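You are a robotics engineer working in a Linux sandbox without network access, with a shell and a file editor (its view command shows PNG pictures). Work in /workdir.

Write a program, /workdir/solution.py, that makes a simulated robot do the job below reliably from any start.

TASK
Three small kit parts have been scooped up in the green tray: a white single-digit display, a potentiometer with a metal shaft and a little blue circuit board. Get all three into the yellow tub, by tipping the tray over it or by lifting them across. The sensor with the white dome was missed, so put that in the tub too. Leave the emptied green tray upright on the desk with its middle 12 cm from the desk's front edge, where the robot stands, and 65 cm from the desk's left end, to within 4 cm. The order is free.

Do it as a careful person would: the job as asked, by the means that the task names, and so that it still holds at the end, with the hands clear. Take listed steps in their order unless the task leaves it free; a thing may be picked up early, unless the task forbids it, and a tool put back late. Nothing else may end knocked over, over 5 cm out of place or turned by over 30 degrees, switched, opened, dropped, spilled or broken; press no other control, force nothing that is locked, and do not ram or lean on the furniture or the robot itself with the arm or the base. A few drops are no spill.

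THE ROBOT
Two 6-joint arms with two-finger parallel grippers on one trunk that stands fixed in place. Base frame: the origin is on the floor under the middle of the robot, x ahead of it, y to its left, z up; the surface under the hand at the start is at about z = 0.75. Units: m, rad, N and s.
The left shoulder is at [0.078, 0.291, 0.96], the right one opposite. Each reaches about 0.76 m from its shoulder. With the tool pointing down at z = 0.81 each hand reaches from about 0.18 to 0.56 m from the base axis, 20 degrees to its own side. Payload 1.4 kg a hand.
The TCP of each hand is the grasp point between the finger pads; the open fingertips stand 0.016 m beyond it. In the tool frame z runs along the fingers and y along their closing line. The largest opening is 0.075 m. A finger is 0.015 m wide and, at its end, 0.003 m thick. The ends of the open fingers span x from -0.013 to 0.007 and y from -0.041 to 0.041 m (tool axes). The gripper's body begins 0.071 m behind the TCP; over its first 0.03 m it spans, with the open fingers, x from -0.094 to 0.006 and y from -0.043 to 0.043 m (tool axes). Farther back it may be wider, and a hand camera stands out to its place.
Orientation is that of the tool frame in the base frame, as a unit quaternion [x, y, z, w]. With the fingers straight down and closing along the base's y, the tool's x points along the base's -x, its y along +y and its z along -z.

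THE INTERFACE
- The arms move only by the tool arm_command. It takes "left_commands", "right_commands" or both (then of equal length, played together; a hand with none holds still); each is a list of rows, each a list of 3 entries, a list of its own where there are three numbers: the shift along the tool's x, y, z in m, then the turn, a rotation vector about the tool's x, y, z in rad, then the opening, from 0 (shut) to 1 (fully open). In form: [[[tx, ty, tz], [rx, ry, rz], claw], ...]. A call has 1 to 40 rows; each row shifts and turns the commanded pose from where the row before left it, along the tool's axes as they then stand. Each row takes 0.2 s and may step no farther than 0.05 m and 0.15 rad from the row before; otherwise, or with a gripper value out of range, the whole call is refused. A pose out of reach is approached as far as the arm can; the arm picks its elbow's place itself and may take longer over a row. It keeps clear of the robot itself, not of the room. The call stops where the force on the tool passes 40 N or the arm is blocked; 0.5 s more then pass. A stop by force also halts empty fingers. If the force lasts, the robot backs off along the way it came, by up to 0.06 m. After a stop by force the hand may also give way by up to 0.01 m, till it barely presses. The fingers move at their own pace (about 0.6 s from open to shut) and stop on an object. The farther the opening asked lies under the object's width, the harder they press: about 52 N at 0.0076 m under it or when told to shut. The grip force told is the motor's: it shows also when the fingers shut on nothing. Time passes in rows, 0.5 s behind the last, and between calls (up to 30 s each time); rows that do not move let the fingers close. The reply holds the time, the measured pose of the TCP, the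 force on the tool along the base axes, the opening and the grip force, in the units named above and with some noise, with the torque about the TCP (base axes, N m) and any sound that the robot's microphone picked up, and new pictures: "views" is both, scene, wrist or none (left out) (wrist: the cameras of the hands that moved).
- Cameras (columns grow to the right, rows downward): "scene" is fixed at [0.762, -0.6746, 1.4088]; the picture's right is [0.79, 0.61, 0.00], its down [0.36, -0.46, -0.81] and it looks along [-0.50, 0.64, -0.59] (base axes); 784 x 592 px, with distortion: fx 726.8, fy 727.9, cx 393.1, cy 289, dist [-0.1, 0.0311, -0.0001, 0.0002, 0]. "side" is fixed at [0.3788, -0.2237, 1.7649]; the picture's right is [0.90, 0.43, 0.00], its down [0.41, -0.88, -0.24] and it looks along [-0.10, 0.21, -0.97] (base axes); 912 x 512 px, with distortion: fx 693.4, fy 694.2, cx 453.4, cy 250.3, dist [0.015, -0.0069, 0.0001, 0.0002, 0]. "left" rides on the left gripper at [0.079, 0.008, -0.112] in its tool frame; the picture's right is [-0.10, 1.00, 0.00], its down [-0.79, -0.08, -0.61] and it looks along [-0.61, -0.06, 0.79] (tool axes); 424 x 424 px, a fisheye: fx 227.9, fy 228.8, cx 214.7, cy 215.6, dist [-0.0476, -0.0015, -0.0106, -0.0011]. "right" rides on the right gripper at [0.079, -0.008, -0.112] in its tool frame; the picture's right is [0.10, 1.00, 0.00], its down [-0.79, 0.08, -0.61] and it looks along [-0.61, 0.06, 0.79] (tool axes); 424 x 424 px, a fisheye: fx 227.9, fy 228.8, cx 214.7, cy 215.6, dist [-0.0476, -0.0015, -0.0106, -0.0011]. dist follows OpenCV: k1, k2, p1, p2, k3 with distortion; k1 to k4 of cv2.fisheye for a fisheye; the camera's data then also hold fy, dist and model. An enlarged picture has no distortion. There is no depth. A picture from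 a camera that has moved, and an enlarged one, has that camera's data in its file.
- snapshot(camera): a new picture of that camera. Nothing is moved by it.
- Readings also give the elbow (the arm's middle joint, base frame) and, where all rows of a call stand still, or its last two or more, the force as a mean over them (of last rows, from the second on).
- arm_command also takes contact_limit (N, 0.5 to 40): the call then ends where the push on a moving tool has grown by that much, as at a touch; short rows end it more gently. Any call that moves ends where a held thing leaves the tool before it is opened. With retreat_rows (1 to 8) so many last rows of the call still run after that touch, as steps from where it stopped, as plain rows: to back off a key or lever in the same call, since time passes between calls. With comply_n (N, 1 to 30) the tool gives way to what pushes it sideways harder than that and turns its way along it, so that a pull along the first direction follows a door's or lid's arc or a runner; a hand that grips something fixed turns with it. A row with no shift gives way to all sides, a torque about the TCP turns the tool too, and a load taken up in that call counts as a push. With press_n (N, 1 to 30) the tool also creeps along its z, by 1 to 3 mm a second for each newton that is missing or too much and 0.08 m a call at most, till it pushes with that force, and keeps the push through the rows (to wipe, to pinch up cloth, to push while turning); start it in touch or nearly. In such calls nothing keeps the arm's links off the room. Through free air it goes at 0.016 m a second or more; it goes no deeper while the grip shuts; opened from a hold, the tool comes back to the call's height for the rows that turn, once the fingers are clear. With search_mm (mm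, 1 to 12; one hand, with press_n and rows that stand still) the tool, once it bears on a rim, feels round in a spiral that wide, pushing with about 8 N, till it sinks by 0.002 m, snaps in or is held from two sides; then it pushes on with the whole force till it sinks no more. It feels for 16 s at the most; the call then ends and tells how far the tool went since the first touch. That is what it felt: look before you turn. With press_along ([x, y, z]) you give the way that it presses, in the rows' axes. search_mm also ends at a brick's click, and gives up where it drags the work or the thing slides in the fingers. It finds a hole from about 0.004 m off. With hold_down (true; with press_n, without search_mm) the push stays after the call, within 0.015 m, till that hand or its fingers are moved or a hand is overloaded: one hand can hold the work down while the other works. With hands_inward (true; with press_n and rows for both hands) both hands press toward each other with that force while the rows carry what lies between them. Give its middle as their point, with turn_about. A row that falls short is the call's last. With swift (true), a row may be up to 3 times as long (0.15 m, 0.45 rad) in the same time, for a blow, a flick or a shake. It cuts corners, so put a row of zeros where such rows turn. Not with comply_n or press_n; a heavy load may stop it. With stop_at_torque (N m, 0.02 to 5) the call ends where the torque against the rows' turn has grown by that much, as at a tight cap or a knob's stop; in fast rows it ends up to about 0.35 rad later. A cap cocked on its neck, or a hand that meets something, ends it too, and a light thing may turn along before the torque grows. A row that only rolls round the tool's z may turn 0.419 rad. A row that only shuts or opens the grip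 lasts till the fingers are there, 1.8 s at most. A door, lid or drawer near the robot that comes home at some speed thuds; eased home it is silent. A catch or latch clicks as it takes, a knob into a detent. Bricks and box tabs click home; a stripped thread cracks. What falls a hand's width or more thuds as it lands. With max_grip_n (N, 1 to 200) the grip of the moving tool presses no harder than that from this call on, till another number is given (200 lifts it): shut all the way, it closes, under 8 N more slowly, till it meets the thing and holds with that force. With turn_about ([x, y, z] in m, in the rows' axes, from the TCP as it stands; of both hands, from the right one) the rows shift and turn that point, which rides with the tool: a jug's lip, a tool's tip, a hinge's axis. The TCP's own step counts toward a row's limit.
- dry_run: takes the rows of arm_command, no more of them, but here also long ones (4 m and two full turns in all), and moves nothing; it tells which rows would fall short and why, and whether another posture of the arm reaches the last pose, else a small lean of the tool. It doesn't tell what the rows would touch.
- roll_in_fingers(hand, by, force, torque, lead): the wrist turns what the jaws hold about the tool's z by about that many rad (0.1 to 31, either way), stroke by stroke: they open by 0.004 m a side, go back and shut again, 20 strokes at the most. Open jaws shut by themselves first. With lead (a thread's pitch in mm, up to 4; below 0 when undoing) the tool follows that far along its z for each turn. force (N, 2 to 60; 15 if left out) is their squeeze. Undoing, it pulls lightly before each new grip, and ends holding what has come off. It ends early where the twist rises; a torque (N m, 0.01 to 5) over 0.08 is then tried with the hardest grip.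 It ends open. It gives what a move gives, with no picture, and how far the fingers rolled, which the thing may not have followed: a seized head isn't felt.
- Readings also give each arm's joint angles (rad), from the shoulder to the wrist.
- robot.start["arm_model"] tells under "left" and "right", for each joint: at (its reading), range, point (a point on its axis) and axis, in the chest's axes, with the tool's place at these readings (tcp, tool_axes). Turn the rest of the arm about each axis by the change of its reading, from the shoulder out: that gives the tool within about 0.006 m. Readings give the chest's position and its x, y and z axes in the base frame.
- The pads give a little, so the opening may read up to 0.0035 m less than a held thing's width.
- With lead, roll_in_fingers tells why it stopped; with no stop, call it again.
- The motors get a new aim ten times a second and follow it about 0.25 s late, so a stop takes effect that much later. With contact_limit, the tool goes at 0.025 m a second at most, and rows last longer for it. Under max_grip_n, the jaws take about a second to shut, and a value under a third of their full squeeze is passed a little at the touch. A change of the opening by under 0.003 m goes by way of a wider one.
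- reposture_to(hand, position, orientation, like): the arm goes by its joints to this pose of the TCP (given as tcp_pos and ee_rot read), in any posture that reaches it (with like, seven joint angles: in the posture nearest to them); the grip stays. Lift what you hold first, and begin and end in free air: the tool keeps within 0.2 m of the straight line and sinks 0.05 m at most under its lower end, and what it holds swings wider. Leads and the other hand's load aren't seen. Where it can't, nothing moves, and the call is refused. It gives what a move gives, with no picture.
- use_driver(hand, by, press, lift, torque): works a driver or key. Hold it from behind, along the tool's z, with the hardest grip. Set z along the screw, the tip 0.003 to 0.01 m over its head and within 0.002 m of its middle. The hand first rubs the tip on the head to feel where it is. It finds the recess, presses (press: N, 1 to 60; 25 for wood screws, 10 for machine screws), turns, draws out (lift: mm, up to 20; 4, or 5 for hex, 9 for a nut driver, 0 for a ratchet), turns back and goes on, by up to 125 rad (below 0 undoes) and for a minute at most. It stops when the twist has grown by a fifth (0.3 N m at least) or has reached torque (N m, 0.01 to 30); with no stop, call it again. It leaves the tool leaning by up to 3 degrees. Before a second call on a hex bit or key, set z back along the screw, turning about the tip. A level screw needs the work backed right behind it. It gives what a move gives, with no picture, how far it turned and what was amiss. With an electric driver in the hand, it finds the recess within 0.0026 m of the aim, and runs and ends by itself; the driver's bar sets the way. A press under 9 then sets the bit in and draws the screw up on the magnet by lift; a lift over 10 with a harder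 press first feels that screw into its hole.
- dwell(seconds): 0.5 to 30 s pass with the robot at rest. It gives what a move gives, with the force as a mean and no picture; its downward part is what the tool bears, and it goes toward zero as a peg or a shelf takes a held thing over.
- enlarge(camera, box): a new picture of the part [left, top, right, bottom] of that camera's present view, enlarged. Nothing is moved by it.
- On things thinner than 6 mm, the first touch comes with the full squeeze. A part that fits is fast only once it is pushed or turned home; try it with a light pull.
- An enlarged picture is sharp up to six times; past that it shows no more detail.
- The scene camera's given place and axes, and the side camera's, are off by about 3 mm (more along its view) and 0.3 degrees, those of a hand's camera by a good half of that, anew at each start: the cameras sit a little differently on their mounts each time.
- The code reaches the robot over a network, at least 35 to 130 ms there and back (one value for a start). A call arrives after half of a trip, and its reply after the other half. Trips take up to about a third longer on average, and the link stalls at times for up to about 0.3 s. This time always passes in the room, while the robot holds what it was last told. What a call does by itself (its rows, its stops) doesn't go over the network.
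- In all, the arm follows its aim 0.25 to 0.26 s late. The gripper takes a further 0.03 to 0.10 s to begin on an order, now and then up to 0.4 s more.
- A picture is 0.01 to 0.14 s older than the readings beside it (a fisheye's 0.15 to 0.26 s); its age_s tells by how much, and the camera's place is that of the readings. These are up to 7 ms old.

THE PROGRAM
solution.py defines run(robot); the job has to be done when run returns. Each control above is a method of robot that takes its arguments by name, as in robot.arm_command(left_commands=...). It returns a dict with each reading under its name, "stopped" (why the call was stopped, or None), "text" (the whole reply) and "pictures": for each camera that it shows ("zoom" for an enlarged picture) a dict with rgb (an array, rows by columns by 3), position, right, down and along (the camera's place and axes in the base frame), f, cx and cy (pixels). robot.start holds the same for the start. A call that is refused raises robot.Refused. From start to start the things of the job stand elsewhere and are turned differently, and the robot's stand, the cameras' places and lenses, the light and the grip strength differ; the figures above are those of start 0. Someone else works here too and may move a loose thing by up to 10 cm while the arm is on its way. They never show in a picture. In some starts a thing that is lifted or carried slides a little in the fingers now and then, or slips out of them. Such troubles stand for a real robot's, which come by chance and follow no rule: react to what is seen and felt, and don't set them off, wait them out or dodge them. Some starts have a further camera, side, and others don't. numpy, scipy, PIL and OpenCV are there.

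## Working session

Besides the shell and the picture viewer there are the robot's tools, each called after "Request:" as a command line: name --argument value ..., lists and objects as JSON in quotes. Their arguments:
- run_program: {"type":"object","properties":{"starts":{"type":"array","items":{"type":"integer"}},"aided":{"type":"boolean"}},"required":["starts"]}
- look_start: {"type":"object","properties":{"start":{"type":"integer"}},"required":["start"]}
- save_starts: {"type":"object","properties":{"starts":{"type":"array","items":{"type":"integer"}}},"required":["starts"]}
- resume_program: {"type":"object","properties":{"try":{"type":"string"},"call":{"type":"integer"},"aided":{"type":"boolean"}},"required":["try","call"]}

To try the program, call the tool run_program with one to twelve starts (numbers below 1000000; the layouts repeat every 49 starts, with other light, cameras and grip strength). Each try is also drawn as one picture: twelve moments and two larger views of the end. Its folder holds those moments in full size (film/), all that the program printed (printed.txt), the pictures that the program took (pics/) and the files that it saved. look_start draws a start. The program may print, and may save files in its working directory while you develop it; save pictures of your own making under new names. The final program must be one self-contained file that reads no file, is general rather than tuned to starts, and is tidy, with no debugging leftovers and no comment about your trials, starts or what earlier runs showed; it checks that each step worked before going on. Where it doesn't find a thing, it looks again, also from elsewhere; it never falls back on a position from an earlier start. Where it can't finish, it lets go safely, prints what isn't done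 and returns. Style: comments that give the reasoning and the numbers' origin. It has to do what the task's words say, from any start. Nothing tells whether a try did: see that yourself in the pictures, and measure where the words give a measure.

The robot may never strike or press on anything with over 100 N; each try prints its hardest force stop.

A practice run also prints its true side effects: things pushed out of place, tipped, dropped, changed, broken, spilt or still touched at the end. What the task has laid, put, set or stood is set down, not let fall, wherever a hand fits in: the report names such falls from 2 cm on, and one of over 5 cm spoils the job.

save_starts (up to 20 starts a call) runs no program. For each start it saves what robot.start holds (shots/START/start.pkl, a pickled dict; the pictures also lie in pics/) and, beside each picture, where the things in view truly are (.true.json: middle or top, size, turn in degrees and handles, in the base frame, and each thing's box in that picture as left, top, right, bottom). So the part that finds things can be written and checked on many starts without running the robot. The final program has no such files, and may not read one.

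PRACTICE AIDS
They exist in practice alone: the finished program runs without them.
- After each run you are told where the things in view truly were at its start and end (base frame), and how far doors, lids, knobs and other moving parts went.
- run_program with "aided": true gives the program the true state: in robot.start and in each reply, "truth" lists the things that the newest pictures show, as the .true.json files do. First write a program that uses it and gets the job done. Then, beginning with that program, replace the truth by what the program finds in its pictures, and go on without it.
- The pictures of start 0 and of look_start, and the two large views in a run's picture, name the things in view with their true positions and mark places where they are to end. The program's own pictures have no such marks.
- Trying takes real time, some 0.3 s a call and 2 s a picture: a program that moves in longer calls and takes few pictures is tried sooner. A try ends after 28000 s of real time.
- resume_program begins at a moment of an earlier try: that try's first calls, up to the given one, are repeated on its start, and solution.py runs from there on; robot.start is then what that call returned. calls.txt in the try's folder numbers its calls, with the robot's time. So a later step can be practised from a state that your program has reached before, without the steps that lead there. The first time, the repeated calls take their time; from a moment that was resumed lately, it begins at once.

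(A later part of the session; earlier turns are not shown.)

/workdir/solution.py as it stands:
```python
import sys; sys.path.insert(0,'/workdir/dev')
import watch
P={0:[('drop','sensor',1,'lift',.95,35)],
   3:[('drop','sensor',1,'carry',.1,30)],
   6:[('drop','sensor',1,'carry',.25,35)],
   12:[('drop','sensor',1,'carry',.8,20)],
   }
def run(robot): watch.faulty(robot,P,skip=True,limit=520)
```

Request:
run_program --starts '[0,3,6,12]' --aided true

```text
start 0: the program ran to its end; ended at 591 s after 329 calls; force stops 0; side effects: none; picture: runs/048_start0/film.png
truly, at the start (base frame, m): motion sensor middle [0.619, -0.107, 0.764], turned -34.0 degrees; spent cell tub top [0.281, -0.13, 0.752], turned 21.0 degrees; motor driver board middle [0.437, 0.1, 0.76], turned -90.0 degrees; single-digit display middle [0.375, 0.097, 0.759], turned -90.0 degrees; potentiometer middle [0.406, 0.105, 0.762], turned -90.0 degrees; parts tray middle [0.392, 0.11, 0.763], turned 0.0 degrees; desk middle [0.65, -0.2, 0.375], turned -90.0 degrees; remote right key middle [0.515, -0.37, 0.759], slid to -0.0 (shut 0.0, open 0.0); remote three key middle [0.511, -0.352, 0.759], slid to -0.0 (shut 0.0, open 0.0); remote six key middle [0.509, -0.342, 0.759], slid to -0.0 (shut 0.0, open 0.0); remote nine key middle [0.506, -0.332, 0.759], slid to -0.0 (shut 0.0, open 0.0); remote hash key middle [0.504, -0.322, 0.759], slid to -0.0 (shut 0.0, open 0.0); remote up key middle [0.529, -0.378, 0.759], slid to -0.0 (shut 0.0, open 0.0); remote ok key middle [0.526, -0.368, 0.759], slid to -0.0 (shut 0.0, open 0.0); remote down key middle [0.524, -0.359, 0.759], slid to -0.0 (shut 0.0, open 0.0); remote two key middle [0.521, -0.349, 0.759], slid to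 -0.0 (shut 0.0, open 0.0)
truly, at the end (base frame, m): motion sensor middle [0.507, -0.156, 0.771], turned 22.0 degrees; spent cell tub top [0.281, -0.13, 0.752], turned 21.0 degrees; motor driver board middle [0.437, 0.1, 0.76], turned -90.0 degrees; single-digit display middle [0.375, 0.097, 0.759], turned -90.0 degrees; potentiometer middle [0.406, 0.105, 0.762], turned -90.0 degrees; parts tray middle [0.392, 0.11, 0.763], turned 0.0 degrees; desk middle [0.65, -0.2, 0.375], turned -90.0 degrees; spent cell tub middle [0.281, -0.13, 0.775], turned 21.0 degrees; potentiometer shaft middle [0.418, 0.1, 0.762], turned to 0.0 degrees (shut 0.0, open 300.0); jumper wire middle [0.519, -0.044, 0.755], turned 0.0 degrees; jumper wire middle [0.534, -0.029, 0.755], turned 0.0 degrees; sealed controller board pack middle [0.536, -0.109, 0.76], turned 0.0 degrees; jumper wire middle [0.538, -0.026, 0.755], turned 0.0 degrees; sealed character display pack middle [0.479, -0.214, 0.761], turned 0.0 degrees; rainbow ribbon cable middle [0.567, -0.018, 0.766], turned 1.0 degrees; clear kit box middle [0.572, 0.001, 0.77], turned -7.0 degrees
truly, parts that move: remote right key slides from 0 (shut) to 0 (open) mm: -0 at the start, -0 to -0 on the way, -0 at the end; remote three key slides from 0 (shut) to 0 (open) mm: -0 at the start, -0 to -0 on the way, -0 at the end; remote six key slides from 0 (shut) to 0 (open) mm: -0 at the start, -0 to -0 on the way, -0 at the end; remote nine key slides from 0 (shut) to 0 (open) mm: -0 at the start, -0 to -0 on the way, -0 at the end; remote hash key slides from 0 (shut) to 0 (open) mm: -0 at the start, -0 to -0 on the way, -0 at the end; remote up key slides from 0 (shut) to 0 (open) mm: -0 at the start, -0 to -0 on the way,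 -0 at the end; remote ok key slides from 0 (shut) to 0 (open) mm: -0 at the start, -0 to -0 on the way, -0 at the end; remote down key slides from 0 (shut) to 0 (open) mm: -0 at the start, -0 to -0 on the way, -0 at the end
[('drop', 'sensor', 1, 'lift', 0.95, 35)]
Trouble in take_sensor: injected drop
Trouble in take_sensor: the sensor is not where it seemed to be
Trouble in fetch_sensor: what looked like a dropped thing is none
Trouble in fetch_sensor: what looked like a dropped thing is none
Trouble in fetch_sensor: the lost sensor is out of sight
Trouble in take_sensor: the fingers met something on their way in
Trouble in take_sensor: the sensor is not where it seemed to be
Trouble in fetch_sensor: the lost sensor is out of sight
Trouble in take_sensor: the sensor was not found
ENOUGH

start 3: the program ran to its end; ended at 724 s after 400 calls; force stops 0; side effects: none; picture: runs/048_start3/film.png
truly, at the start (base frame, m): motion sensor middle [0.669, -0.107, 0.764], turned -34.0 degrees; spent cell tub top [0.306, -0.112, 0.752], turned -50.0 degrees; motor driver board middle [0.487, 0.1, 0.76], turned -90.0 degrees; single-digit display middle [0.425, 0.097, 0.759], turned -90.0 degrees; potentiometer middle [0.456, 0.105, 0.762], turned -90.0 degrees; parts tray middle [0.442, 0.11, 0.763], turned 0.0 degrees; desk middle [0.7, -0.2, 0.375], turned -90.0 degrees; potentiometer shaft middle [0.468, 0.1, 0.762], turned to 0.0 degrees (shut 0.0, open 300.0); spent cell tub middle [0.306, -0.112, 0.775], turned -50.0 degrees; sleeved remote control middle [0.57, -0.344, 0.756], turned -168.0 degrees; left kit box clip middle [0.607, 0.261, 0.766], turned to 80.0 degrees (shut 0.0, open 80.0); fresh alkaline cell middle [0.608, -0.49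, 0.761], turned -90.0 degrees; kit box lid middle [0.642, 0.164, 0.772], turned to 186.0 degrees (shut 0.0, open 186.0); sealed character display pack middle [0.529, -0.214, 0.761], turned 0.0 degrees; fan rig switch middle [0.549, -0.67, 0.779], slid to 0.0 (shut 0.0, open 0.008); jumper wire middle [0.584, -0.029, 0.755], turned 0.0 degrees
truly, at the end (base frame, m): motion sensor middle [0.537, -0.155, 0.767], turned -7.0 degrees; spent cell tub top [0.306, -0.112, 0.752], turned -50.0 degrees; motor driver board middle [0.487, 0.1, 0.76], turned -90.0 degrees; single-digit display middle [0.425, 0.097, 0.759], turned -90.0 degrees; potentiometer middle [0.456, 0.105, 0.762], turned -90.0 degrees; parts tray middle [0.442, 0.11, 0.763], turned 0.0 degrees; desk middle [0.7, -0.2, 0.375], turned -90.0 degrees; spent cell tub middle [0.306, -0.112, 0.775], turned -50.0 degrees; potentiometer shaft middle [0.468, 0.1, 0.762], turned to 0.0 degrees (shut 0.0, open 300.0); jumper wire middle [0.584, -0.029, 0.756], turned 0.0 degrees; sealed controller board pack middle [0.587, -0.108, 0.76], turned 0.0 degrees; jumper wire middle [0.589, -0.026, 0.756], turned 0.0 degrees; sealed character display pack middle [0.529, -0.218, 0.761], turned 2.0 degrees; rainbow ribbon cable middle [0.617, -0.018, 0.766], turned 1.0 degrees; clear kit box middle [0.622, 0.001, 0.771], turned -7.0 degrees; ultrasonic sensor middle [0.598, -0.159, 0.759], turned -103.0 degrees
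truly, parts that move: potentiometer shaft turns from 0 (shut) to 300 (open) degrees: 0 at the start, 0 to 0 on the way, 0 at the end; left kit box clip turns from 0 (shut) to 80 (open) degrees: 80 at the start, 80 to 80 on the way, 80 at the end; kit box lid turns from 0 (shut) to 186 (open) degrees: 186 at the start, 186 to 186 on the way, 186 at the end; fan rig switch slides from 0 (shut) to 8 (open) mm: 0 at the start, 0 to 0 on the way, 0 at the end; contact spring slides from 0 (shut) to 8 (open) mm: -0 at the start, -0 to -0 on the way, -0 at the end; speed knob turns from 0 (shut) to 270 (open) degrees: 0 at the start, 0 to 0 on the way, 0 at the end; remote star key slides from 0 (shut) to 0 (open) mm: -0 at the start, -0 to -0 on the way, -0 at the end; remote zero key slides from 0 (shut) to 0 (open) mm: -0 at the start, -0 to -0 on the way, -0 at the end
[('drop', 'sensor', 1, 'carry', 0.1, 30)]
Trouble in deliver: injected drop
Trouble in take_sensor: the sensor is not where it seemed to be
Trouble in fetch_sensor: the fingers met something on their way in
Trouble in fetch_sensor: the fingers met something on their way in
Trouble in fetch_sensor: what looked like a dropped thing is none
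Trouble in fetch_sensor: what looked like a dropped thing is none
Trouble in fetch_sensor: the lost sensor is out of sight
Trouble in take_sensor: the sensor was not found
ENOUGH

start 6: the program ran to its end; ended at 799 s after 461 calls; force stops 0; side effects: none; picture: runs/048_start6/film.png
truly, at the start (base frame, m): motion sensor middle [0.433, -0.514, 0.764], turned -79.0 degrees; spent cell tub top [0.207, -0.235, 0.752], turned -18.0 degrees; motor driver board middle [0.45, -0.238, 0.76], turned -135.0 degrees; single-digit display middle [0.404, -0.197, 0.759], turned -135.0 degrees; potentiometer middle [0.432, -0.213, 0.762], turned -135.0 degrees; parts tray middle [0.426, -0.2, 0.763], turned -45.0 degrees; desk middle [0.389, -0.601, 0.375], turned -135.0 degrees; spent cell tub middle [0.207, -0.235, 0.775], turned -18.0 degrees; sealed character display pack middle [0.258, -0.49, 0.761], turned -45.0 degrees; sealed controller board pack middle [0.372, -0.456, 0.76], turned -45.0 degrees; jumper wire middle [0.427, -0.398, 0.755], turned -45.0 degrees; jumper wire middle [0.433, -0.399, 0.755], turned -45.0 degrees; ultrasonic sensor middle [0.345, -0.498, 0.759], turned -150.0 degrees; sealed diode pack middle [0.321, -0.532, 0.758], turned -45.0 degrees; rainbow ribbon cable middle [0.459, -0.413, 0.766], turned -45.0 degrees; clear kit box middle [0.476, -0.404, 0.77], turned -52.0 degrees
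truly, at the end (base frame, m): motion sensor middle [0.405, -0.409, 0.77], turned -52.0 degrees; spent cell tub top [0.207, -0.235, 0.752], turned -18.0 degrees; motor driver board middle [0.45, -0.238, 0.76], turned -135.0 degrees; single-digit display middle [0.404, -0.197, 0.759], turned -135.0 degrees; potentiometer middle [0.432, -0.213, 0.762], turned -135.0 degrees; parts tray middle [0.426, -0.2, 0.763], turned -45.0 degrees; desk middle [0.389, -0.601, 0.375], turned -135.0 degrees; sealed character display pack middle [0.258, -0.49, 0.761], turned -45.0 degrees; sealed diode pack middle [0.321, -0.532, 0.758], turned -45.0 degrees; ultrasonic sensor middle [0.345, -0.498, 0.759], turned -151.0 degrees; zip bag with a servo middle [0.286, -0.595, 0.76], turned -45.0 degrees; propeller middle [0.34, -0.563, 0.757], turned -45.0 degrees; sleeved remote control middle [0.195, -0.611, 0.756], turned 147.0 degrees; sealed controller board pack middle [0.372, -0.456, 0.76], turned -45.0 degrees; zip bag with a motor middle [0.245, -0.651, 0.76], turned -45.0 degrees; black battery lead middle [0.396, -0.578, 0.755]
truly, parts that move: remote zero key slides from 0 (shut) to 0 (open) mm: -0 at the start, -0 to -0 on the way, -0 at the end; remote star key slides from 0 (shut) to 0 (open) mm: -0 at the start, -0 to -0 on the way, -0 at the end; remote eight key slides from 0 (shut) to 0 (open) mm: -0 at the start, -0 to -0 on the way, -0 at the end; remote seven key slides from 0 (shut) to 0 (open) mm: -0 at the start, -0 to -0 on the way, -0 at the end; remote five key slides from 0 (shut) to 0 (open) mm: -0 at the start, -0 to -0 on the way, -0 at the end; kit box lid turns from 0 (shut) to 186 (open) degrees: 186 at the start, 186 to 186 on the way, 186 at the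 end; left kit box clip turns from 0 (shut) to 80 (open) degrees: 80 at the start, 80 to 80 on the way, 80 at the end; potentiometer shaft turns from 0 (shut) to 300 (open) degrees: 0 at the start, 0 to 0 on the way, 0 at the end
[('drop', 'sensor', 1, 'carry', 0.25, 35)]
Trouble in deliver: injected drop
Trouble in take_sensor: the sensor is not where it seemed to be
Trouble in fetch_sensor: what looked like a dropped thing is none
Trouble in fetch_sensor: the lost sensor is out of sight
Trouble in take_sensor: the sensor was not found
Trouble in take_sensor: the sensor was not found
ENOUGH

start 12: the program ran to its end; ended at 206 s after 98 calls; force stops 0; side effects: none; picture: runs/048_start12/film.png
truly, at the start (base frame, m): motion sensor middle [0.645, -0.301, 0.764], turned -79.0 degrees; spent cell tub top [0.366, -0.014, 0.752], turned 170.0 degrees; motor driver board middle [0.662, -0.026, 0.76], turned -135.0 degrees; single-digit display middle [0.617, 0.016, 0.759], turned -135.0 degrees; potentiometer middle [0.644, -0.001, 0.762], turned -135.0 degrees; parts tray middle [0.638, 0.013, 0.763], turned -45.0 degrees; desk middle [0.601, -0.389, 0.375], turned -135.0 degrees; fresh alkaline cell middle [0.331, -0.528, 0.761], turned -135.0 degrees; fresh alkaline cell middle [0.343, -0.54, 0.761], turned -135.0 degrees; spent cell tub middle [0.366, -0.014, 0.775], turned 170.0 degrees; fresh alkaline cell middle [0.355, -0.552, 0.761], turned -135.0 degrees; remote up key middle [0.39, -0.429, 0.759], slid to -0.0 (shut 0.0, open 0.0); remote right key middle [0.386, -0.414, 0.759], slid to -0.0 (shut 0.0, open 0.0); tray of fresh cells middle [0.361, -0.559, 0.76], turned -135.0 degrees; fresh alkaline cell middle [0.367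, -0.565, 0.761], turned -135.0 degrees; fan rig switch middle [0.162, -0.614, 0.779], slid to 0.0 (shut 0.0, open 0.008)
truly, at the end (base frame, m): motion sensor middle [0.354, -0.02, 0.764], turned 82.0 degrees; spent cell tub top [0.365, -0.014, 0.752], turned 169.0 degrees; motor driver board middle [0.662, -0.026, 0.76], turned -135.0 degrees; single-digit display middle [0.617, 0.016, 0.759], turned -135.0 degrees; potentiometer middle [0.644, -0.001, 0.762], turned -135.0 degrees; parts tray middle [0.638, 0.013, 0.763], turned -45.0 degrees; desk middle [0.601, -0.389, 0.375], turned -135.0 degrees; fan rig switch middle [0.162, -0.614, 0.779], slid to 0.0 (shut 0.0, open 0.008); fresh alkaline cell middle [0.331, -0.528, 0.761], turned -135.0 degrees; fresh alkaline cell middle [0.343, -0.54, 0.761], turned -135.0 degrees; fan rig shaft middle [0.151, -0.68, 0.821], turned to 0.0 degrees (shut 0.0, open 360.0); fresh alkaline cell middle [0.355, -0.552, 0.761], turned -135.0 degrees; tray of fresh cells middle [0.361, -0.559, 0.76], turned -135.0 degrees; fresh alkaline cell middle [0.367, -0.565, 0.761], turned -135.0 degrees; fan rig middle [0.149, -0.658, 0.783], turned -135.0 degrees; fresh alkaline cell middle [0.379, -0.577, 0.761], turned -135.0 degrees
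truly, parts that move: remote up key slides from 0 (shut) to 0 (open) mm: -0 at the start, -0 to -0 on the way, -0 at the end; remote right key slides from 0 (shut) to 0 (open) mm: -0 at the start, -0 to -0 on the way, -0 at the end; fan rig switch slides from 0 (shut) to 8 (open) mm: 0 at the start, 0 to 0 on the way, 0 at the end; remote ok key slides from 0 (shut) to 0 (open) mm: -0 at the start, -0 to -0 on the way, -0 at the end; fan rig shaft turns from 0 (shut) to 360 (open) degrees: 0 at the start, 0 to 0 on the way, 0 at the end; potentiometer shaft turns from 0 (shut) to 300 (open) degrees: 0 at the start, 0 to 0 on the way, 0 at the end; kit box lid turns from 0 (shut) to 186 (open) degrees: 186 at the start, 186 to 186 on the way, 186 at the end; contact spring slides from 0 (shut) to 8 (open) mm: -0 at the start, -0 to -0 on the way, -0 at the end
[('drop', 'sensor', 1, 'carry', 0.8, 20)]
Trouble in deliver: injected drop
Trouble in take_sensor: the sensor is not where it seemed to be
Done 203
```

```bash
cd /workdir && ls && ls src dev runs | head -150 && wc -l src/* && cat solution.py
```

```text
dev
pics
runs
shots
solution.py
src
start0
dev:
__pycache__
arm0.py
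build.py
c_bins_old.py
c_sensor_old.py
cal.pkl
cam.py
data.py
ed.py
f_job_old.py
goal.py
kin.py
lst.py
mont.py
mv.py
notes.txt
oracle.py
p1.py
p2.py
proto.py
res.py
sens.py
sh.py
spy.py
stub_pinch.py
t1.py
t10.py
t11.py
t12.py
t13.py
t14.py
t15.py
t16.py
t17.py
t2.py
t20.py
t21.py
t22.py
t23.py
t24.py
t25.py
t26.py
t27.py
t28.py
t29.py
t3.py
t30.py
t31.py
t32.py
t33.py
t34.py
t35.py
t36.py
t4.py
t40.py
t41.py
t42.py
t43.py
t44.py
t45.py
t46.py
t47.py
t48.py
t5.py
t50.py
t51.py
t52.py
t53.py
t54.py
t55.py
t56.py
t57.py
t58.py
t59.py
t6.py
t60.py
t61.py
t62.py
t63.py
t64.py
t65.py
t66.py
t67.py
t68.py
t69.py
t7.py
t70.py
t71.py
t72.py
t73.py
t74.py
t75.py
t76.py
t77.py
t78.py
t79.py
t8.py
t80.py
t81.py
t82.py
t83.py
t84.py
t85.py
t86.py
t87.py
t88.py
t89.py
t9.py
t90.py
t91.py
t92.py
t93.py
watch.py
zm.py

runs:
004_start0
005_start0
005_start7
006_start0
007_start0
008_start14
008_start8
009_start0
009_start3
009_start5
010_start0
010_start6
010_start8
011_start0
011_start3
011_start6
012_start0
012_start8
013_start0
013_start8
014_start1
014_start11
014_start23
014_start7
014_start8
015_start23
016_start11
016_start23
016_start7
016_start8
017_start7
018_start7
019_start25
      0 src/__pycache__
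    288 src/a_geom.py
    366 src/b_arm.py
    127 src/c_bins.py
    232 src/c_desk.py
    209 src/c_sensor.py
    304 src/d_plan.py
    660 src/f_job.py
     11 src/head.txt
   2197 totalwc: src/__pycache__: Is a directory
```

```bash
cd /workdir && cat src/f_job*
```

```text
from d_plan import *


# ---------------------------------------------------------------- knowing the room

# Where a search starts if nothing speaks for another place.
AHEAD = np.array([0.3, 0.0, DESK])


class Bench:
    """The two arms, and what their pictures and the fixed cameras have shown."""

    def __init__(self, robot):
        self.robot = robot
        self.arms = [Arm(robot, 'left'), Arm(robot, 'right')]
        pictures = robot.start['pictures']
        # The camera that looks down most steeply comes first.
        self.cameras = sorted(set(pictures) - {'left', 'right'}, key=lambda name: pictures[name]['along'][2])
        self.fixed, self.bins, self.surveyed, self.ground = {}, {}, {}, Ground()
        self.unseen = False

    def clutter(self, around=None):
        cells = WORKSPACE.at(DESK)
        free = np.zeros(cells.shape[:2], bool)
        for known in self.bins.values():
            free |= known.outside(cells) < 0.008
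        return self.ground.heaps(free, around)

    def obstacles(self, around=None):
        return [*self.clutter(around), *self.bins.values()]

    def park(self, arm):
        """Beside its own shoulder a hand is clear of the other arm and of the cameras."""
        bearing = arm.outward * np.radians(50)
        place = arm.chain.base * [1, 1, 0] + 0.25 * heading(bearing) + 0.96 * UP
        at, axes = arm.pose
        if arm.span(at) < 0.22 and at[2] > 0.85:
            # Folded so tightly, the hand would sweep its camera through the shoulder.
            arm.glide(at + 0.08 * heading(arm.bearing(at)) + 0.04 * UP, axes, speed=0.12)
        if np.linalg.norm(at - place) > 0.03:
            travel(arm, self.obstacles(), place, tool_axes(bearing, np.radians(20)))

    def use(self, arm):
        """Give one arm the room, and learn its errors if they are not known yet."""
        for other in self.arms:
            if other is not arm:
                self.park(other)
        if arm.sightings:
            return arm
        self.survey()
        arm.fingers(arm.FULL_OPENING)
        arm.check_eye()
        views = []
        for kind in sorted((TRAY, TUB), key=lambda kind: kind not in self.bins):
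            # Either bin will do, should the other be too far from this arm.
            with suppress(Trouble):
                self.inspect(arm, kind)
                views.append(arm.look())
        # A bin that was moved a little meanwhile would have been put down to the arm's error.
        if not (self.survey() and arm.sightings):
            arm.error, arm.sightings = np.zeros(9), []
            raise Trouble(f'the {arm.side} hand could not take its bearings from tray and tub')
        for view in views:
            self.ground.add(view)
        return arm

    def look_from_above(self, arm, point, distance=0.09):
        plan = plan_look(arm, self.obstacles(), point, distance)
        if plan.place is None:
            raise Trouble(f'the {arm.side} hand cannot get over what it is to look at')
        if arm.opening:
            arm.opening = plan.opening
        travel(arm, self.obstacles(), plan.place, plan.axes)

    def enlarge(self, name, point, radius):
        return take_picture(self.robot, name, self.fixed[name].box_around(point, radius))

    def sweep(self, arm, near):
        """Whole pictures from a hand, over those six places within its reach that are
        nearest to a point. Each picture shows 0.2 m round its place, so they overlap."""
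        x, y, z = grid([0.28, 0.44, 0.6], [-0.12, 0.06, 0.25, 0.45], [DESK])
        places = np.c_[x, arm.outward * y, z]
        for place in places[np.argsort(np.linalg.norm(places - near, axis=1))[:6]]:
            self.look_from_above(arm, place, 0.2)
            yield arm.look()

    def vantages(self, near):
        """Whole pictures from ever more places, each with its camera's name and the means
        to enlarge it."""
        self.survey()
        for name, view in self.fixed.items():
            yield name, view, partial(self.enlarge, name)
        for arm in sorted(self.arms, key=lambda arm: arm.span(near)):
            for view in self.sweep(self.use(arm), near):
                yield arm.side, view, arm.look

    def survey(self):
        """With the arms out of the way, find tray and tub from the fixed cameras. Tells
        whether they stand as they did the last time."""
        for arm in self.arms:
            self.park(arm)
        self.fixed = {name: take_picture(self.robot, name) for name in self.cameras}
        last, self.surveyed = self.surveyed, {}
        for kind in (TRAY, TUB):
            best = 0.3
            for name, view in self.fixed.items():
                guess = find_bin(view, kind)
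                if guess:
                    zoom = self.enlarge(name, guess.middle, kind.length / 2 + 0.04)
                    turn, shift, share = fit_rim(zoom, guess, level=True)
                    if share > best:
                        best, self.surveyed[kind] = share, Bin(kind, guess.middle + shift, guess.yaw + turn[2])
                if best > 0.7:
                    break
        self.bins.update(self.surveyed)
        return all(np.linalg.norm(found.middle - last.get(kind, found).middle) < 0.008
                   for kind, found in self.surveyed.items())

    def search(self, arm, kind):
        """Find a bin that is not where it was, or that the fixed cameras did not show."""
        def views():
            yield arm.look()
            yield from (take_picture(self.robot, name) for name in self.cameras)
            yield from self.sweep(arm, self.bins[kind].middle if kind in self.bins else AHEAD)

        found = next(filter(None, (find_bin(view, kind) for view in views())), None)
        if not found:
            raise Trouble(f'the {kind.name} is out of sight')
        self.bins[kind] = found

    def inspect(self, arm, kind):
        """Look closely at a bin. Gives the picture, in which the bin shows at its known place."""
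        for attempt in range(4):
            if attempt or kind not in self.bins:
                self.search(arm, kind)
            self.look_from_above(arm, self.bins[kind].middle)
            view = arm.look(self.bins[kind].middle, kind.length / 2 + 0.04)
            guess = find_bin(view, kind)
            if not guess:
                continue
            turned, shift, share = fit_rim(view, guess, level=False)
            # It takes most of the rim to tell a tilt of the hand from a shift of the bin.
            if share > (0.7 if arm.sightings else 0.5):
                self.calibrate(arm, view, kind, guess.middle + shift, rot(turned) @ guess.axes)
                return view
            if arm.sightings and (found := refined(view, guess, 0.3)):
                self.bins[kind] = found
                return view
        raise Trouble(f'the {kind.name} was not seen from close by')

    def calibrate(self, arm, view, kind, middle, axes):
        """Learn both the arm's error and a bin's place from how its rim seems to lie."""
        known, yaw = self.bins[kind], np.arctan2(axes[1, 0], axes[0, 0])
        twist = wrap(known.yaw - yaw, kind.period)
        # A difference within the arm's likely error is put down to the arm, a larger one
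        # to the bin having been moved. Its height and its level rim hold either way.
        slack = 1.0 if arm.sightings else 3.0
        unmoved = (not known.rough and np.linalg.norm(middle - known.middle) < 0.014 * slack
                   and abs(twist) < np.radians(4) * slack)
        true = Bin(kind, known.middle, yaw + twist) if unmoved else Bin(kind, middle, yaw)
        place, tool = arm.pose
        righting = true.axes @ axes.T
        doubt = np.array([0.008, 0.008, 0.02, 0.004, 0.004, 0.001])
        if not unmoved:
            doubt[2:5] = 1.0
        arm.learn(righting, true.middle + righting @ (place - middle) - place, doubt)
        change = arm.pose[1] @ tool.T
        long_side = change @ axes[:, 0]
        found = Bin(kind, arm.pose[0] + change @ (middle - place), np.arctan2(long_side[1], long_side[0]))
        view.move(found.axes @ axes.T, found.middle - middle, middle)
        self.bins[kind] = found

    def glance(self, arm, kind):
        """A bin as it shows from where the hand is, or None."""
        known = self.bins[kind]
        view = arm.look(known.middle, kind.length / 2 + 0.04)
        # Fingers and beam hide much of the rim, so a fifth has to do at the known place.
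        return refined(view, known, 0.2) or refined(view, find_bin(view, kind), 0.4)

    def confirm(self, arm, kind, plan):
        """Check that a bin has not been moved while the hand came. Gives the plan, moved
        along by what small difference there is, or None if the bin needs a new look."""
        known, found = self.bins[kind], self.glance(arm, kind)
        # If that new look has just been had, the rim cannot be seen from here at all.
        hidden, self.unseen = self.unseen, not found
        if not found:
            return plan if hidden else None
        self.bins[kind] = found
        twist = wrap(found.yaw - known.yaw, kind.period)
        if np.linalg.norm(found.middle - known.middle) + kind.length / 2 * abs(twist) > 0.012:
            return None
        turn = rot(twist * UP)
        return plan._replace(place=found.middle + turn @ (plan.place - known.middle), axes=turn @ plan.axes)

    def lookout(self, arm, front, expected):
        """Go between the tray and where the desk's end is expected. Gives the means to take
        pictures there, or None. Their camera is turned until the tray shows in its known
        place, so the hand's own tilt drops out."""
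        tray = self.bins[TRAY]
        plan = plan_lookout(arm, front, np.array([tray.middle, front.at(0.08, expected)]))
        arm.opening = plan.opening
        travel(arm, self.obstacles(), plan.place, plan.axes)
        eye = arm.look()
        seen = find_bin(eye, TRAY)
        if not seen:
            return None
        turn = np.cross(*unit(np.array([seen.middle, tray.middle]) - eye.position))

        def look(*around):
            view = arm.look(*around)
            view.move(rot(turn), np.zeros(3), view.position)
            return view

        return look if np.linalg.norm(turn) < np.radians(3) else None


# ---------------------------------------------------------------- the job

FROM_FRONT, FROM_LEFT, PARTS = 0.12, 0.65, 3
# Seen at a slant, the desk's rounded end shows this much nearer than its true measure.
HIDDEN_END = 0.008
# Shut jaws that read less than this hold none of the small things.
EMPTY = 0.003
# What a hand has taken, 'part' or 'sensor', its points in tool axes and the grasp that took it.
Load = namedtuple('Load', 'arm points grasp what')


def apart(places, others):
    return [place for place in places if all(np.linalg.norm(place - other) > 0.02 for other in others)]


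class Job(Bench):
    def __init__(self, robot):
        super().__init__(robot)
        self.goal = self.sensor = self.parts = self.carrier = None
        self.load = self.let_go = None
        # By 'part' and 'sensor': how many are in the tub, and where one may have gone astray.
        self.done, self.lost_at = Counter(), {}
        self.filled, self.spots, self.shun = 0.0, [], []
        self.not_sensor, self.not_stray = [], []
        self.before = {}
        self.shaken, self.checked, self.tries = False, False, Counter()

    def begin(self):
        self.survey()
        for view in self.fixed.values():
            self.ground.add(view)
            self.ground.add_box(view)
        self.before = {name: Ground.lay_out(view, self.bins.values()) for name, view in self.fixed.items()}

    # The tray

    def find_goal(self):
        """Measure the tray's goal from the desk's edges; two pictures must agree on the end."""
        arm = self.use(self.arms[0])

        def front_in(views):
            # Chance lines, such as the side of a thing on the desk, are under 0.25 m long.
            edges = [find_front(view, self.bins[TRAY]) for view in views]
            return max((edge for edge in edges if edge.length > 0.3),
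                       key=lambda edge: edge.length, default=None)

        front, goals = front_in(self.fixed.values()), []
        for expected in FROM_LEFT + np.array([0.05, -0.1, 0.2, -0.25, 0.0]):
            square_on = Edge(0.0, np.r_[self.bins[TRAY].middle[:2] - [0.2, 0], DESK], 0.0)
            look = self.lookout(arm, front or square_on, expected)
            view = look and look()
            front = front or (view and front_in([view]))
            end = view and front and find_end(view, front, 0.15, 1.2)
            if not end:
                self.inspect(arm, TRAY)
                continue
            # Blur lets the bright floor eat a pixel or two into the desk, less so when enlarged.
            end = find_end(look(front.at(0.1, end), 0.13), front, end - 0.05, end + 0.06) or end
            goal = front.at(FROM_FRONT, end + HIDDEN_END - FROM_LEFT)
            for other in goals:
                if np.linalg.norm(goal - other) < 0.025:
                    if not self.survey():
                        raise Trouble('a bin was moved while the desk was measured from it')
                    self.goal = (goal + other) / 2
                    return
            goals.append(goal)
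        raise Trouble("the desk's edges were not seen")

    def tray_off(self):
        return np.linalg.norm((self.bins[TRAY].middle - self.goal)[:2])

    def hover(self, arm, plan, obstacles):
        """Wait over the start of the run-in. From there on shoulder and elbow each keep
        turning one way, which makes their friction foreseeable."""
        arm.opening = plan.opening
        travel(arm, obstacles, plan.place - RUN_IN * plan.axes[:, 2] + HOVER * UP, plan.axes)

    def approach(self, arm, plan, start=None):
        """Come in two stages, so that the hand is in line before it is among things; unless
        told otherwise it runs in along its fingers. Tells how far short it stayed."""
        start = plan.place - RUN_IN * plan.axes[:, 2] if start is None else start
        for _ in range(3):
            arm.glide(start, plan.axes)
            arm.anchor()
            off = arm.settle(start, plan.axes)
            arm.anchor()
            if off < 0.005:
                break
            arm.rise(start[2] + HOVER)
        else:
            raise Trouble(f'the {arm.side} hand did not come into line')
        arm.glide(plan.place, plan.axes, speed=0.03)
        # More than friction explains, and it has met something: then it must not push on.
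        short = np.linalg.norm(arm.pose[0] - plan.place)
        if short > 0.003 + 0.014 * arm.span(plan.place):
            return short
        return arm.settle(plan.place, plan.axes)

    def shift_tray(self):
        """Pinch a wall and carry the tray to its goal, just clear of the desk."""
        def plans(arm):
            return plan_shift(arm, [*self.clutter(), self.bins[TUB]], self.parts or [],
< truncated lines 319-364 >
...axis=-1) < 0.012
        return self.best_arm(Part(chart, disc, DESK + WALL, np.float32(disc)))

    def take_from_tray(self, what='part'):
        self.carrier = self.carrier or self.arm_for(self.bins[TRAY].middle)
        arm = self.use(self.carrier)
        self.parts = parts_in_tray(self.inspect(arm, TRAY), self.bins[TRAY])
        if not self.parts:
            return
        obstacles = self.obstacles()
        options = []
        for part in self.parts:
            around = [Hollow(self.bins[TRAY]), *(other for other in self.parts if other is not part)]
            options.append((plan_grasp(arm, obstacles + around, part, self.shun), part))
        plan, part = min(options, key=lambda option: option[0].cost)
        if plan.place is None:
            self.carrier = None
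            raise Trouble('the parts are out of reach')
        self.hover(arm, plan, obstacles)
        if checked := self.confirm(arm, TRAY, plan):
            self.pick(arm, checked, (part.cloud - plan.place) @ plan.axes, what)

    def locate_sensor(self):
        """Enlarge the likeliest places of each whole picture until one is the sensor. In
        full view it scores 0.6 to 0.85; other things score up to 0.5."""
        # What the fixed cameras miss is most likely hidden by the box.
        near = self.ground.behind_box(self.fixed[self.cameras[0]].position)
        for _, view, enlarge in self.vantages(AHEAD if near is None else near):
            for place in apart(sensor_candidates(view, 5), self.not_sensor):
                zoom = enlarge(place, 0.04)
                sensor = fit_sensor(zoom, place, 0.012)
                if sensor.likeness > 0.55:
                    sensor.middle = zoom.on_plane(zoom.project(sensor.middle), Sensor.STANDING)
                    return sensor
        self.not_sensor.clear()
        raise Trouble('the sensor was not found')

    def sight_sensor(self, arm):
        """Measure the sensor from the hand. Its height is known, which sets the arm's."""
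        known = self.sensor
        view = arm.look(known.middle, 0.04)
        # From under 25 degrees above it, a free search would mistake its distance and turn.
        grazing = unit(view.position - known.middle)[2] < np.sin(np.radians(25))
        found = fit_sensor(view, known.middle, 0.022, known.yaw if grazing else None)
        sharp = found.likeness > (0.35 if grazing else 0.47) and found.sharpened(view)
        # Without sharp edges the distance is a guess, which holds only if nothing has moved.
        if not (sharp or found.likeness > 0.47 and np.linalg.norm(found.middle - known.middle) < 0.012):
            self.sensor = None
            self.not_sensor += [] if grazing else [known.middle]
            raise Trouble('the sensor is not where it seemed to be')
        found = sharp or found
        shift = np.r_[known.middle[:2], Sensor.STANDING] - found.middle
        slack = 0.004 if np.linalg.norm(shift) < 0.02 else 1.0
        place, axes = arm.pose
        arm.learn(np.eye(3), shift, np.array([1, 1, 1, slack, slack, 0.001]))
        turn = arm.pose[1] @ axes.T
        found.middle, found.yaw = arm.pose[0] + turn @ (found.middle - place), found.yaw + rotvec(turn)[2]
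        self.sensor = found
        return found

    def take_in_sight(self, arm, sight, what):
        """Take a thing outside the tray. The arm's error changes with its posture, so
        `sight` measures the thing anew until the hand hovers where it is to grasp."""
        plan = NO_PLAN
        for _ in range(5):
            thing = sight()
            last, obstacles = plan, self.obstacles(thing)
            plan = plan_grasp(arm, obstacles, thing, self.shun, last.axes)
            if plan.place is None:
                raise Trouble('a thing lies out of reach')
            if (last.place is not None and np.linalg.norm(plan.place - last.place) < 0.012
                    and np.linalg.norm(plan.axes - last.axes) < 0.16):
                break
            self.hover(arm, plan, obstacles)
        self.pick(arm, plan, (thing.cloud - plan.place) @ plan.axes, what, thing is self.sensor)

    def take_sensor(self):
        self.sensor = self.sensor or self.locate_sensor()
        arm = self.use(self.best_arm(self.sensor))
        self.look_from_above(arm, self.sensor.middle)
        self.take_in_sight(arm, partial(self.sight_sensor, arm), 'sensor')

    def centre_on_sensor(self, arm, plan):
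        """A last look, with the sensor between the open fingers, takes out the 2 to 3 mm by
        which the arm's error has changed on the way. A poor pinch would squeeze it away."""
        seen = self.sensor.tracked(arm.look(self.sensor.middle, 0.04))
        if seen:
            shift, twist = seen.middle - self.sensor.middle, wrap(seen.yaw - self.sensor.yaw, np.pi)
            if np.linalg.norm(shift) > 0.006 or abs(twist) > np.radians(8):
                raise Trouble('the sensor has been pushed')
            arm.settle(plan.place + shift, plan.axes, within=0.001)

    def sight_stray(self, arm, place):
        """The small thing that lies at a place, on the wood or on the mat."""
        view, chart = arm.look(place, 0.06), Chart(place, 0.05, 0.001)
        region = np.linalg.norm(chart.xy - place[:2], axis=-1) < 0.05
        floor = DESK + 0.002 * (WORKSPACE.read(np.float32(self.ground.bare), place[None])[0] < 0.5)
        for known in self.bins.values():
            region &= known.silhouette(view, chart, floor + 0.006) == 0
        near = [part for part in find_parts(view, chart, floor, region)
                if 1.2e-4 < part.area < 12e-4 and np.linalg.norm(part.middle - place) < 0.025]
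        if not near:
            self.not_stray.append(place)
            raise Trouble('what looked like a dropped thing is none')
        return min(near, key=lambda part: np.linalg.norm(part.middle - place))

    def take_stray(self, what):
        """Look for a thing that was lost, nearest first to where that happened."""
        lost_at = self.lost_at.get(what, self.bins[TRAY].middle)
        for name, view, _ in islice(self.vantages(lost_at), len(self.cameras) + 3):
            places = apart(self.ground.newcomers(view, self.bins.values(), self.before.get(name)), self.not_stray)
            place = min(places, key=lambda place: np.linalg.norm(place - lost_at), default=None)
            # A thing tumbles a few centimetres, and a person may have moved it by ten.
            if places and np.linalg.norm((place - lost_at)[:2]) < 0.15:
                break
        else:
            self.lost_at.pop(what, None)
            # What slipped out over the tub and lies nowhere round it has fallen in.
            if self.bins[TUB].outside(lost_at) > 0.03:
                raise Trouble(f'the lost {what} is out of sight')
            self.done[what] += 1
            return
        arm = self.use(self.arm_for(place))
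        self.look_from_above(arm, place)
        if what == 'sensor':
            upright = fit_sensor(arm.look(place, 0.04), place, 0.022)
            if upright.likeness > 0.52:
                self.sensor = upright
                return
        self.take_in_sight(arm, partial(self.sight_stray, arm, place), what)

    def fetch_part(self):
        self.take_stray('part')

    def fetch_sensor(self):
        self.take_from_tray('sensor')
        if not self.parts:
            self.take_stray('sensor')
        self.parts = []

    def pick(self, arm, plan, points, what, on_its_feet=False):
        """Pinch and lift a thing whose points are given in tool axes."""
        arm.opening = plan.opening
        self.shun.append(plan.axes[:, 1])
        if what == 'sensor':
            self.lost_at[what] = plan.place
        # Far out, the sensor can be reached only with a sloping closing line. That holds it by
        # edges, from which it may slip, so it is not carried high and far like that.
        sloping = on_its_feet and abs(plan.axes[2, 1]) > np.sin(np.radians(10))
        nearer = plan_nearer(arm, self.obstacles(), plan, self.sensor.middle) if sloping else NO_PLAN
        # A poor pinch can push the sensor out of reach; in the tray it costs only a try.
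        if self.approach(arm, plan) > (0.004 if what == 'sensor' else 0.007):
            raise Trouble('the fingers met something on their way in')
        if on_its_feet:
            self.centre_on_sensor(arm, plan)
        if arm.fingers(0.0, max_grip_n=20) < EMPTY:
            raise Trouble('the fingers caught nothing')
        self.load = Load(arm, points[::len(points) // 80 + 1], plan, what)
        self.tries[self.deliver] = 0
        # Drawing back a little first takes the thing out from under any rim beside it.
        arm.glide(plan.place + 0.01 * (UP - plan.axes[:, 2]), plan.axes)
        if nearer.place is not None:
            self.stand_nearer(nearer)
        else:
            arm.rise(plan.place[2] + CARRY)
            self.hold_on()
        self.shun.clear()

    def stand_nearer(self, plan):
        """Keeping the sensor low and upright, stand it where it can be taken anew."""
        (arm, points, grasp, _), sensor = self.load, self.sensor
        arm.rise(grasp.place[2] + HOVER)
        travel(arm, self.obstacles(), plan.place + HOVER * UP, plan.axes, points, speed=0.12)
        arm.glide(plan.place, plan.axes, speed=0.03)
        self.hold_on()
        arm.fingers(plan.opening)
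        self.load, turn = None, plan.axes @ grasp.axes.T
        sensor.middle = plan.place + turn @ (sensor.middle - grasp.place)
        sensor.yaw += rotvec(turn)[2]
        self.lost_at['sensor'] = sensor.middle
        arm.rise(plan.place[2] + CARRY)

    # Into the tub

    def hold_on(self):
        if self.load.arm.width < EMPTY:
            raise Trouble('the thing has slipped out')

    def deliver(self):
        """Set the load down on the tub's floor, or on what lies there."""
        arm, points = self.load.arm, self.load.points
        for attempt in range(4):
            self.hold_on()
            if attempt:
                self.inspect(arm, TUB)
            plan = plan_release(arm, self.obstacles(), self.bins[TUB], points, arm.width + 0.009,
                                self.spots, self.shun)
            if plan.place is None:
                raise Trouble('the tub is out of reach')
            travel(arm, self.obstacles(), plan.place + CARRY * UP, plan.axes, points, speed=0.12)
            if plan := self.confirm(arm, TUB, plan):
                break
        else:
            raise Trouble('the tub does not stay in one place')
        self.hold_on()
        self.shun.append(plan.axes[:, 1])
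        # Things in the tub are up to 25 mm high; what stops the load sooner is the rim.
        if self.approach(arm, plan, plan.place + TUB.height * UP) > 0.025:
            raise Trouble("the load met the tub's rim")
        self.hold_on()
        arm.fingers(plan.opening)
        self.spots.append(np.r_[(plan.place + plan.axes @ points.mean(0))[:2], self.bins[TUB].middle[2]])
        self.load, self.let_go = None, (self.load, arm.pose[0])
        self.shun.clear()
        arm.rise(plan.place[2] + CARRY)

    def count(self):
        """A thing is in the tub if it left the fingers between its walls, or if it slipped out
        over it and more of the floor is covered now; a thing covers up to 7 cm^2."""
        (arm, _, _, what), place = self.let_go
        filled, tub = filling(self.inspect(self.use(arm), TUB), self.bins[TUB]), self.bins[TUB]
        if tub.outside(place) < -0.008 and (place[2] < tub.middle[2] + 0.005 or filled > self.filled + 3e-4):
            self.done[what] += 1
        else:
            self.lost_at[what] = place
        self.filled, self.let_go = filled, None

    # Keeping order

    def recover(self):
        """After a trouble: keep what is still held, get the hands clear, and look afresh."""
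        if self.load and self.load.arm.fingers(0.0) < EMPTY:
            self.load, self.let_go = None, (self.load, self.load.arm.pose[0])
        for arm in self.arms:
            if not (self.load and self.load.arm is arm):
                arm.opening = max(arm.opening, arm.width + 0.008, 0.02)
                if arm.pose[0][2] < DESK + CARRY:
                    arm.fingers(arm.opening)
            arm.rise(DESK + CARRY + 0.015)
        if not self.load:
            self.survey()
        self.shaken = False

    def put_back(self):
        """A load that cannot be delivered is set down, if possible where it was taken."""
        arm, points, grasp, _ = self.load
        with suppress(Trouble):
            travel(arm, self.obstacles(), grasp.place + CARRY * UP, grasp.axes, points, speed=0.12)
        place, axes = arm.pose
        with suppress(Trouble):
            arm.glide(np.r_[place[:2], grasp.place[2] + 0.002], axes, speed=0.04)
        arm.fingers(arm.width + 0.009)
        self.load, self.shaken = None, True
        self.carrier = next(other for other in self.arms if other is not arm)

    def next_step(self):
        """The first step that is needed and has not used up its tries."""
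        sensor_astray = not self.done['sensor'] and 'sensor' in self.lost_at and not self.sensor
        found_bins = len(self.bins) == 2
        steps = [(self.recover, self.shaken, 50),
                 (self.deliver, self.load, 3),
                 (self.put_back, self.load, 30),
                 (self.count, self.let_go, 16),
                 (self.begin, not self.before, 3),
                 (self.find_goal, self.goal is None, 5),
                 (self.shift_tray, found_bins and self.goal is not None and self.tray_off() > 0.02, 8),
                 (self.take_from_tray, found_bins and self.parts != [], 14),
                 (self.fetch_part, self.parts == [] and self.done['part'] < PARTS, 4),
                 (self.fetch_sensor, sensor_astray, 6),
                 (self.take_sensor, found_bins and not self.done['sensor'], 6),
                 (self.survey, not self.checked, 4)]
        return next((step for step, needed, limit in steps if needed and self.tries[step] < limit), None)

    def work(self):
        while step := self.next_step():
            self.tries[step] += 1
            self.checked = step == self.survey
            try:
                step()
            except (Trouble, self.robot.Refused) as trouble:
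                print(f'Trouble in {step.__name__}: {trouble}')
                self.shaken = True

    def undone(self):
        placed = self.goal is not None and self.tray_off() < 0.035
        return [text for text, done in (
            (f"only {self.done['part']} of {PARTS} parts were seen to reach the tub", self.done['part'] >= PARTS),
            ('the tray is not known to be empty', self.parts == []),
            ('the sensor was not seen to reach the tub', self.done['sensor']),
            ('the tray is not at its place', placed)) if not done]


def run(robot):
    job = Job(robot)
    job.work()
    undone = job.undone()
    print('Not done: ' + '; '.join(undone) if undone else 'Done.')
```

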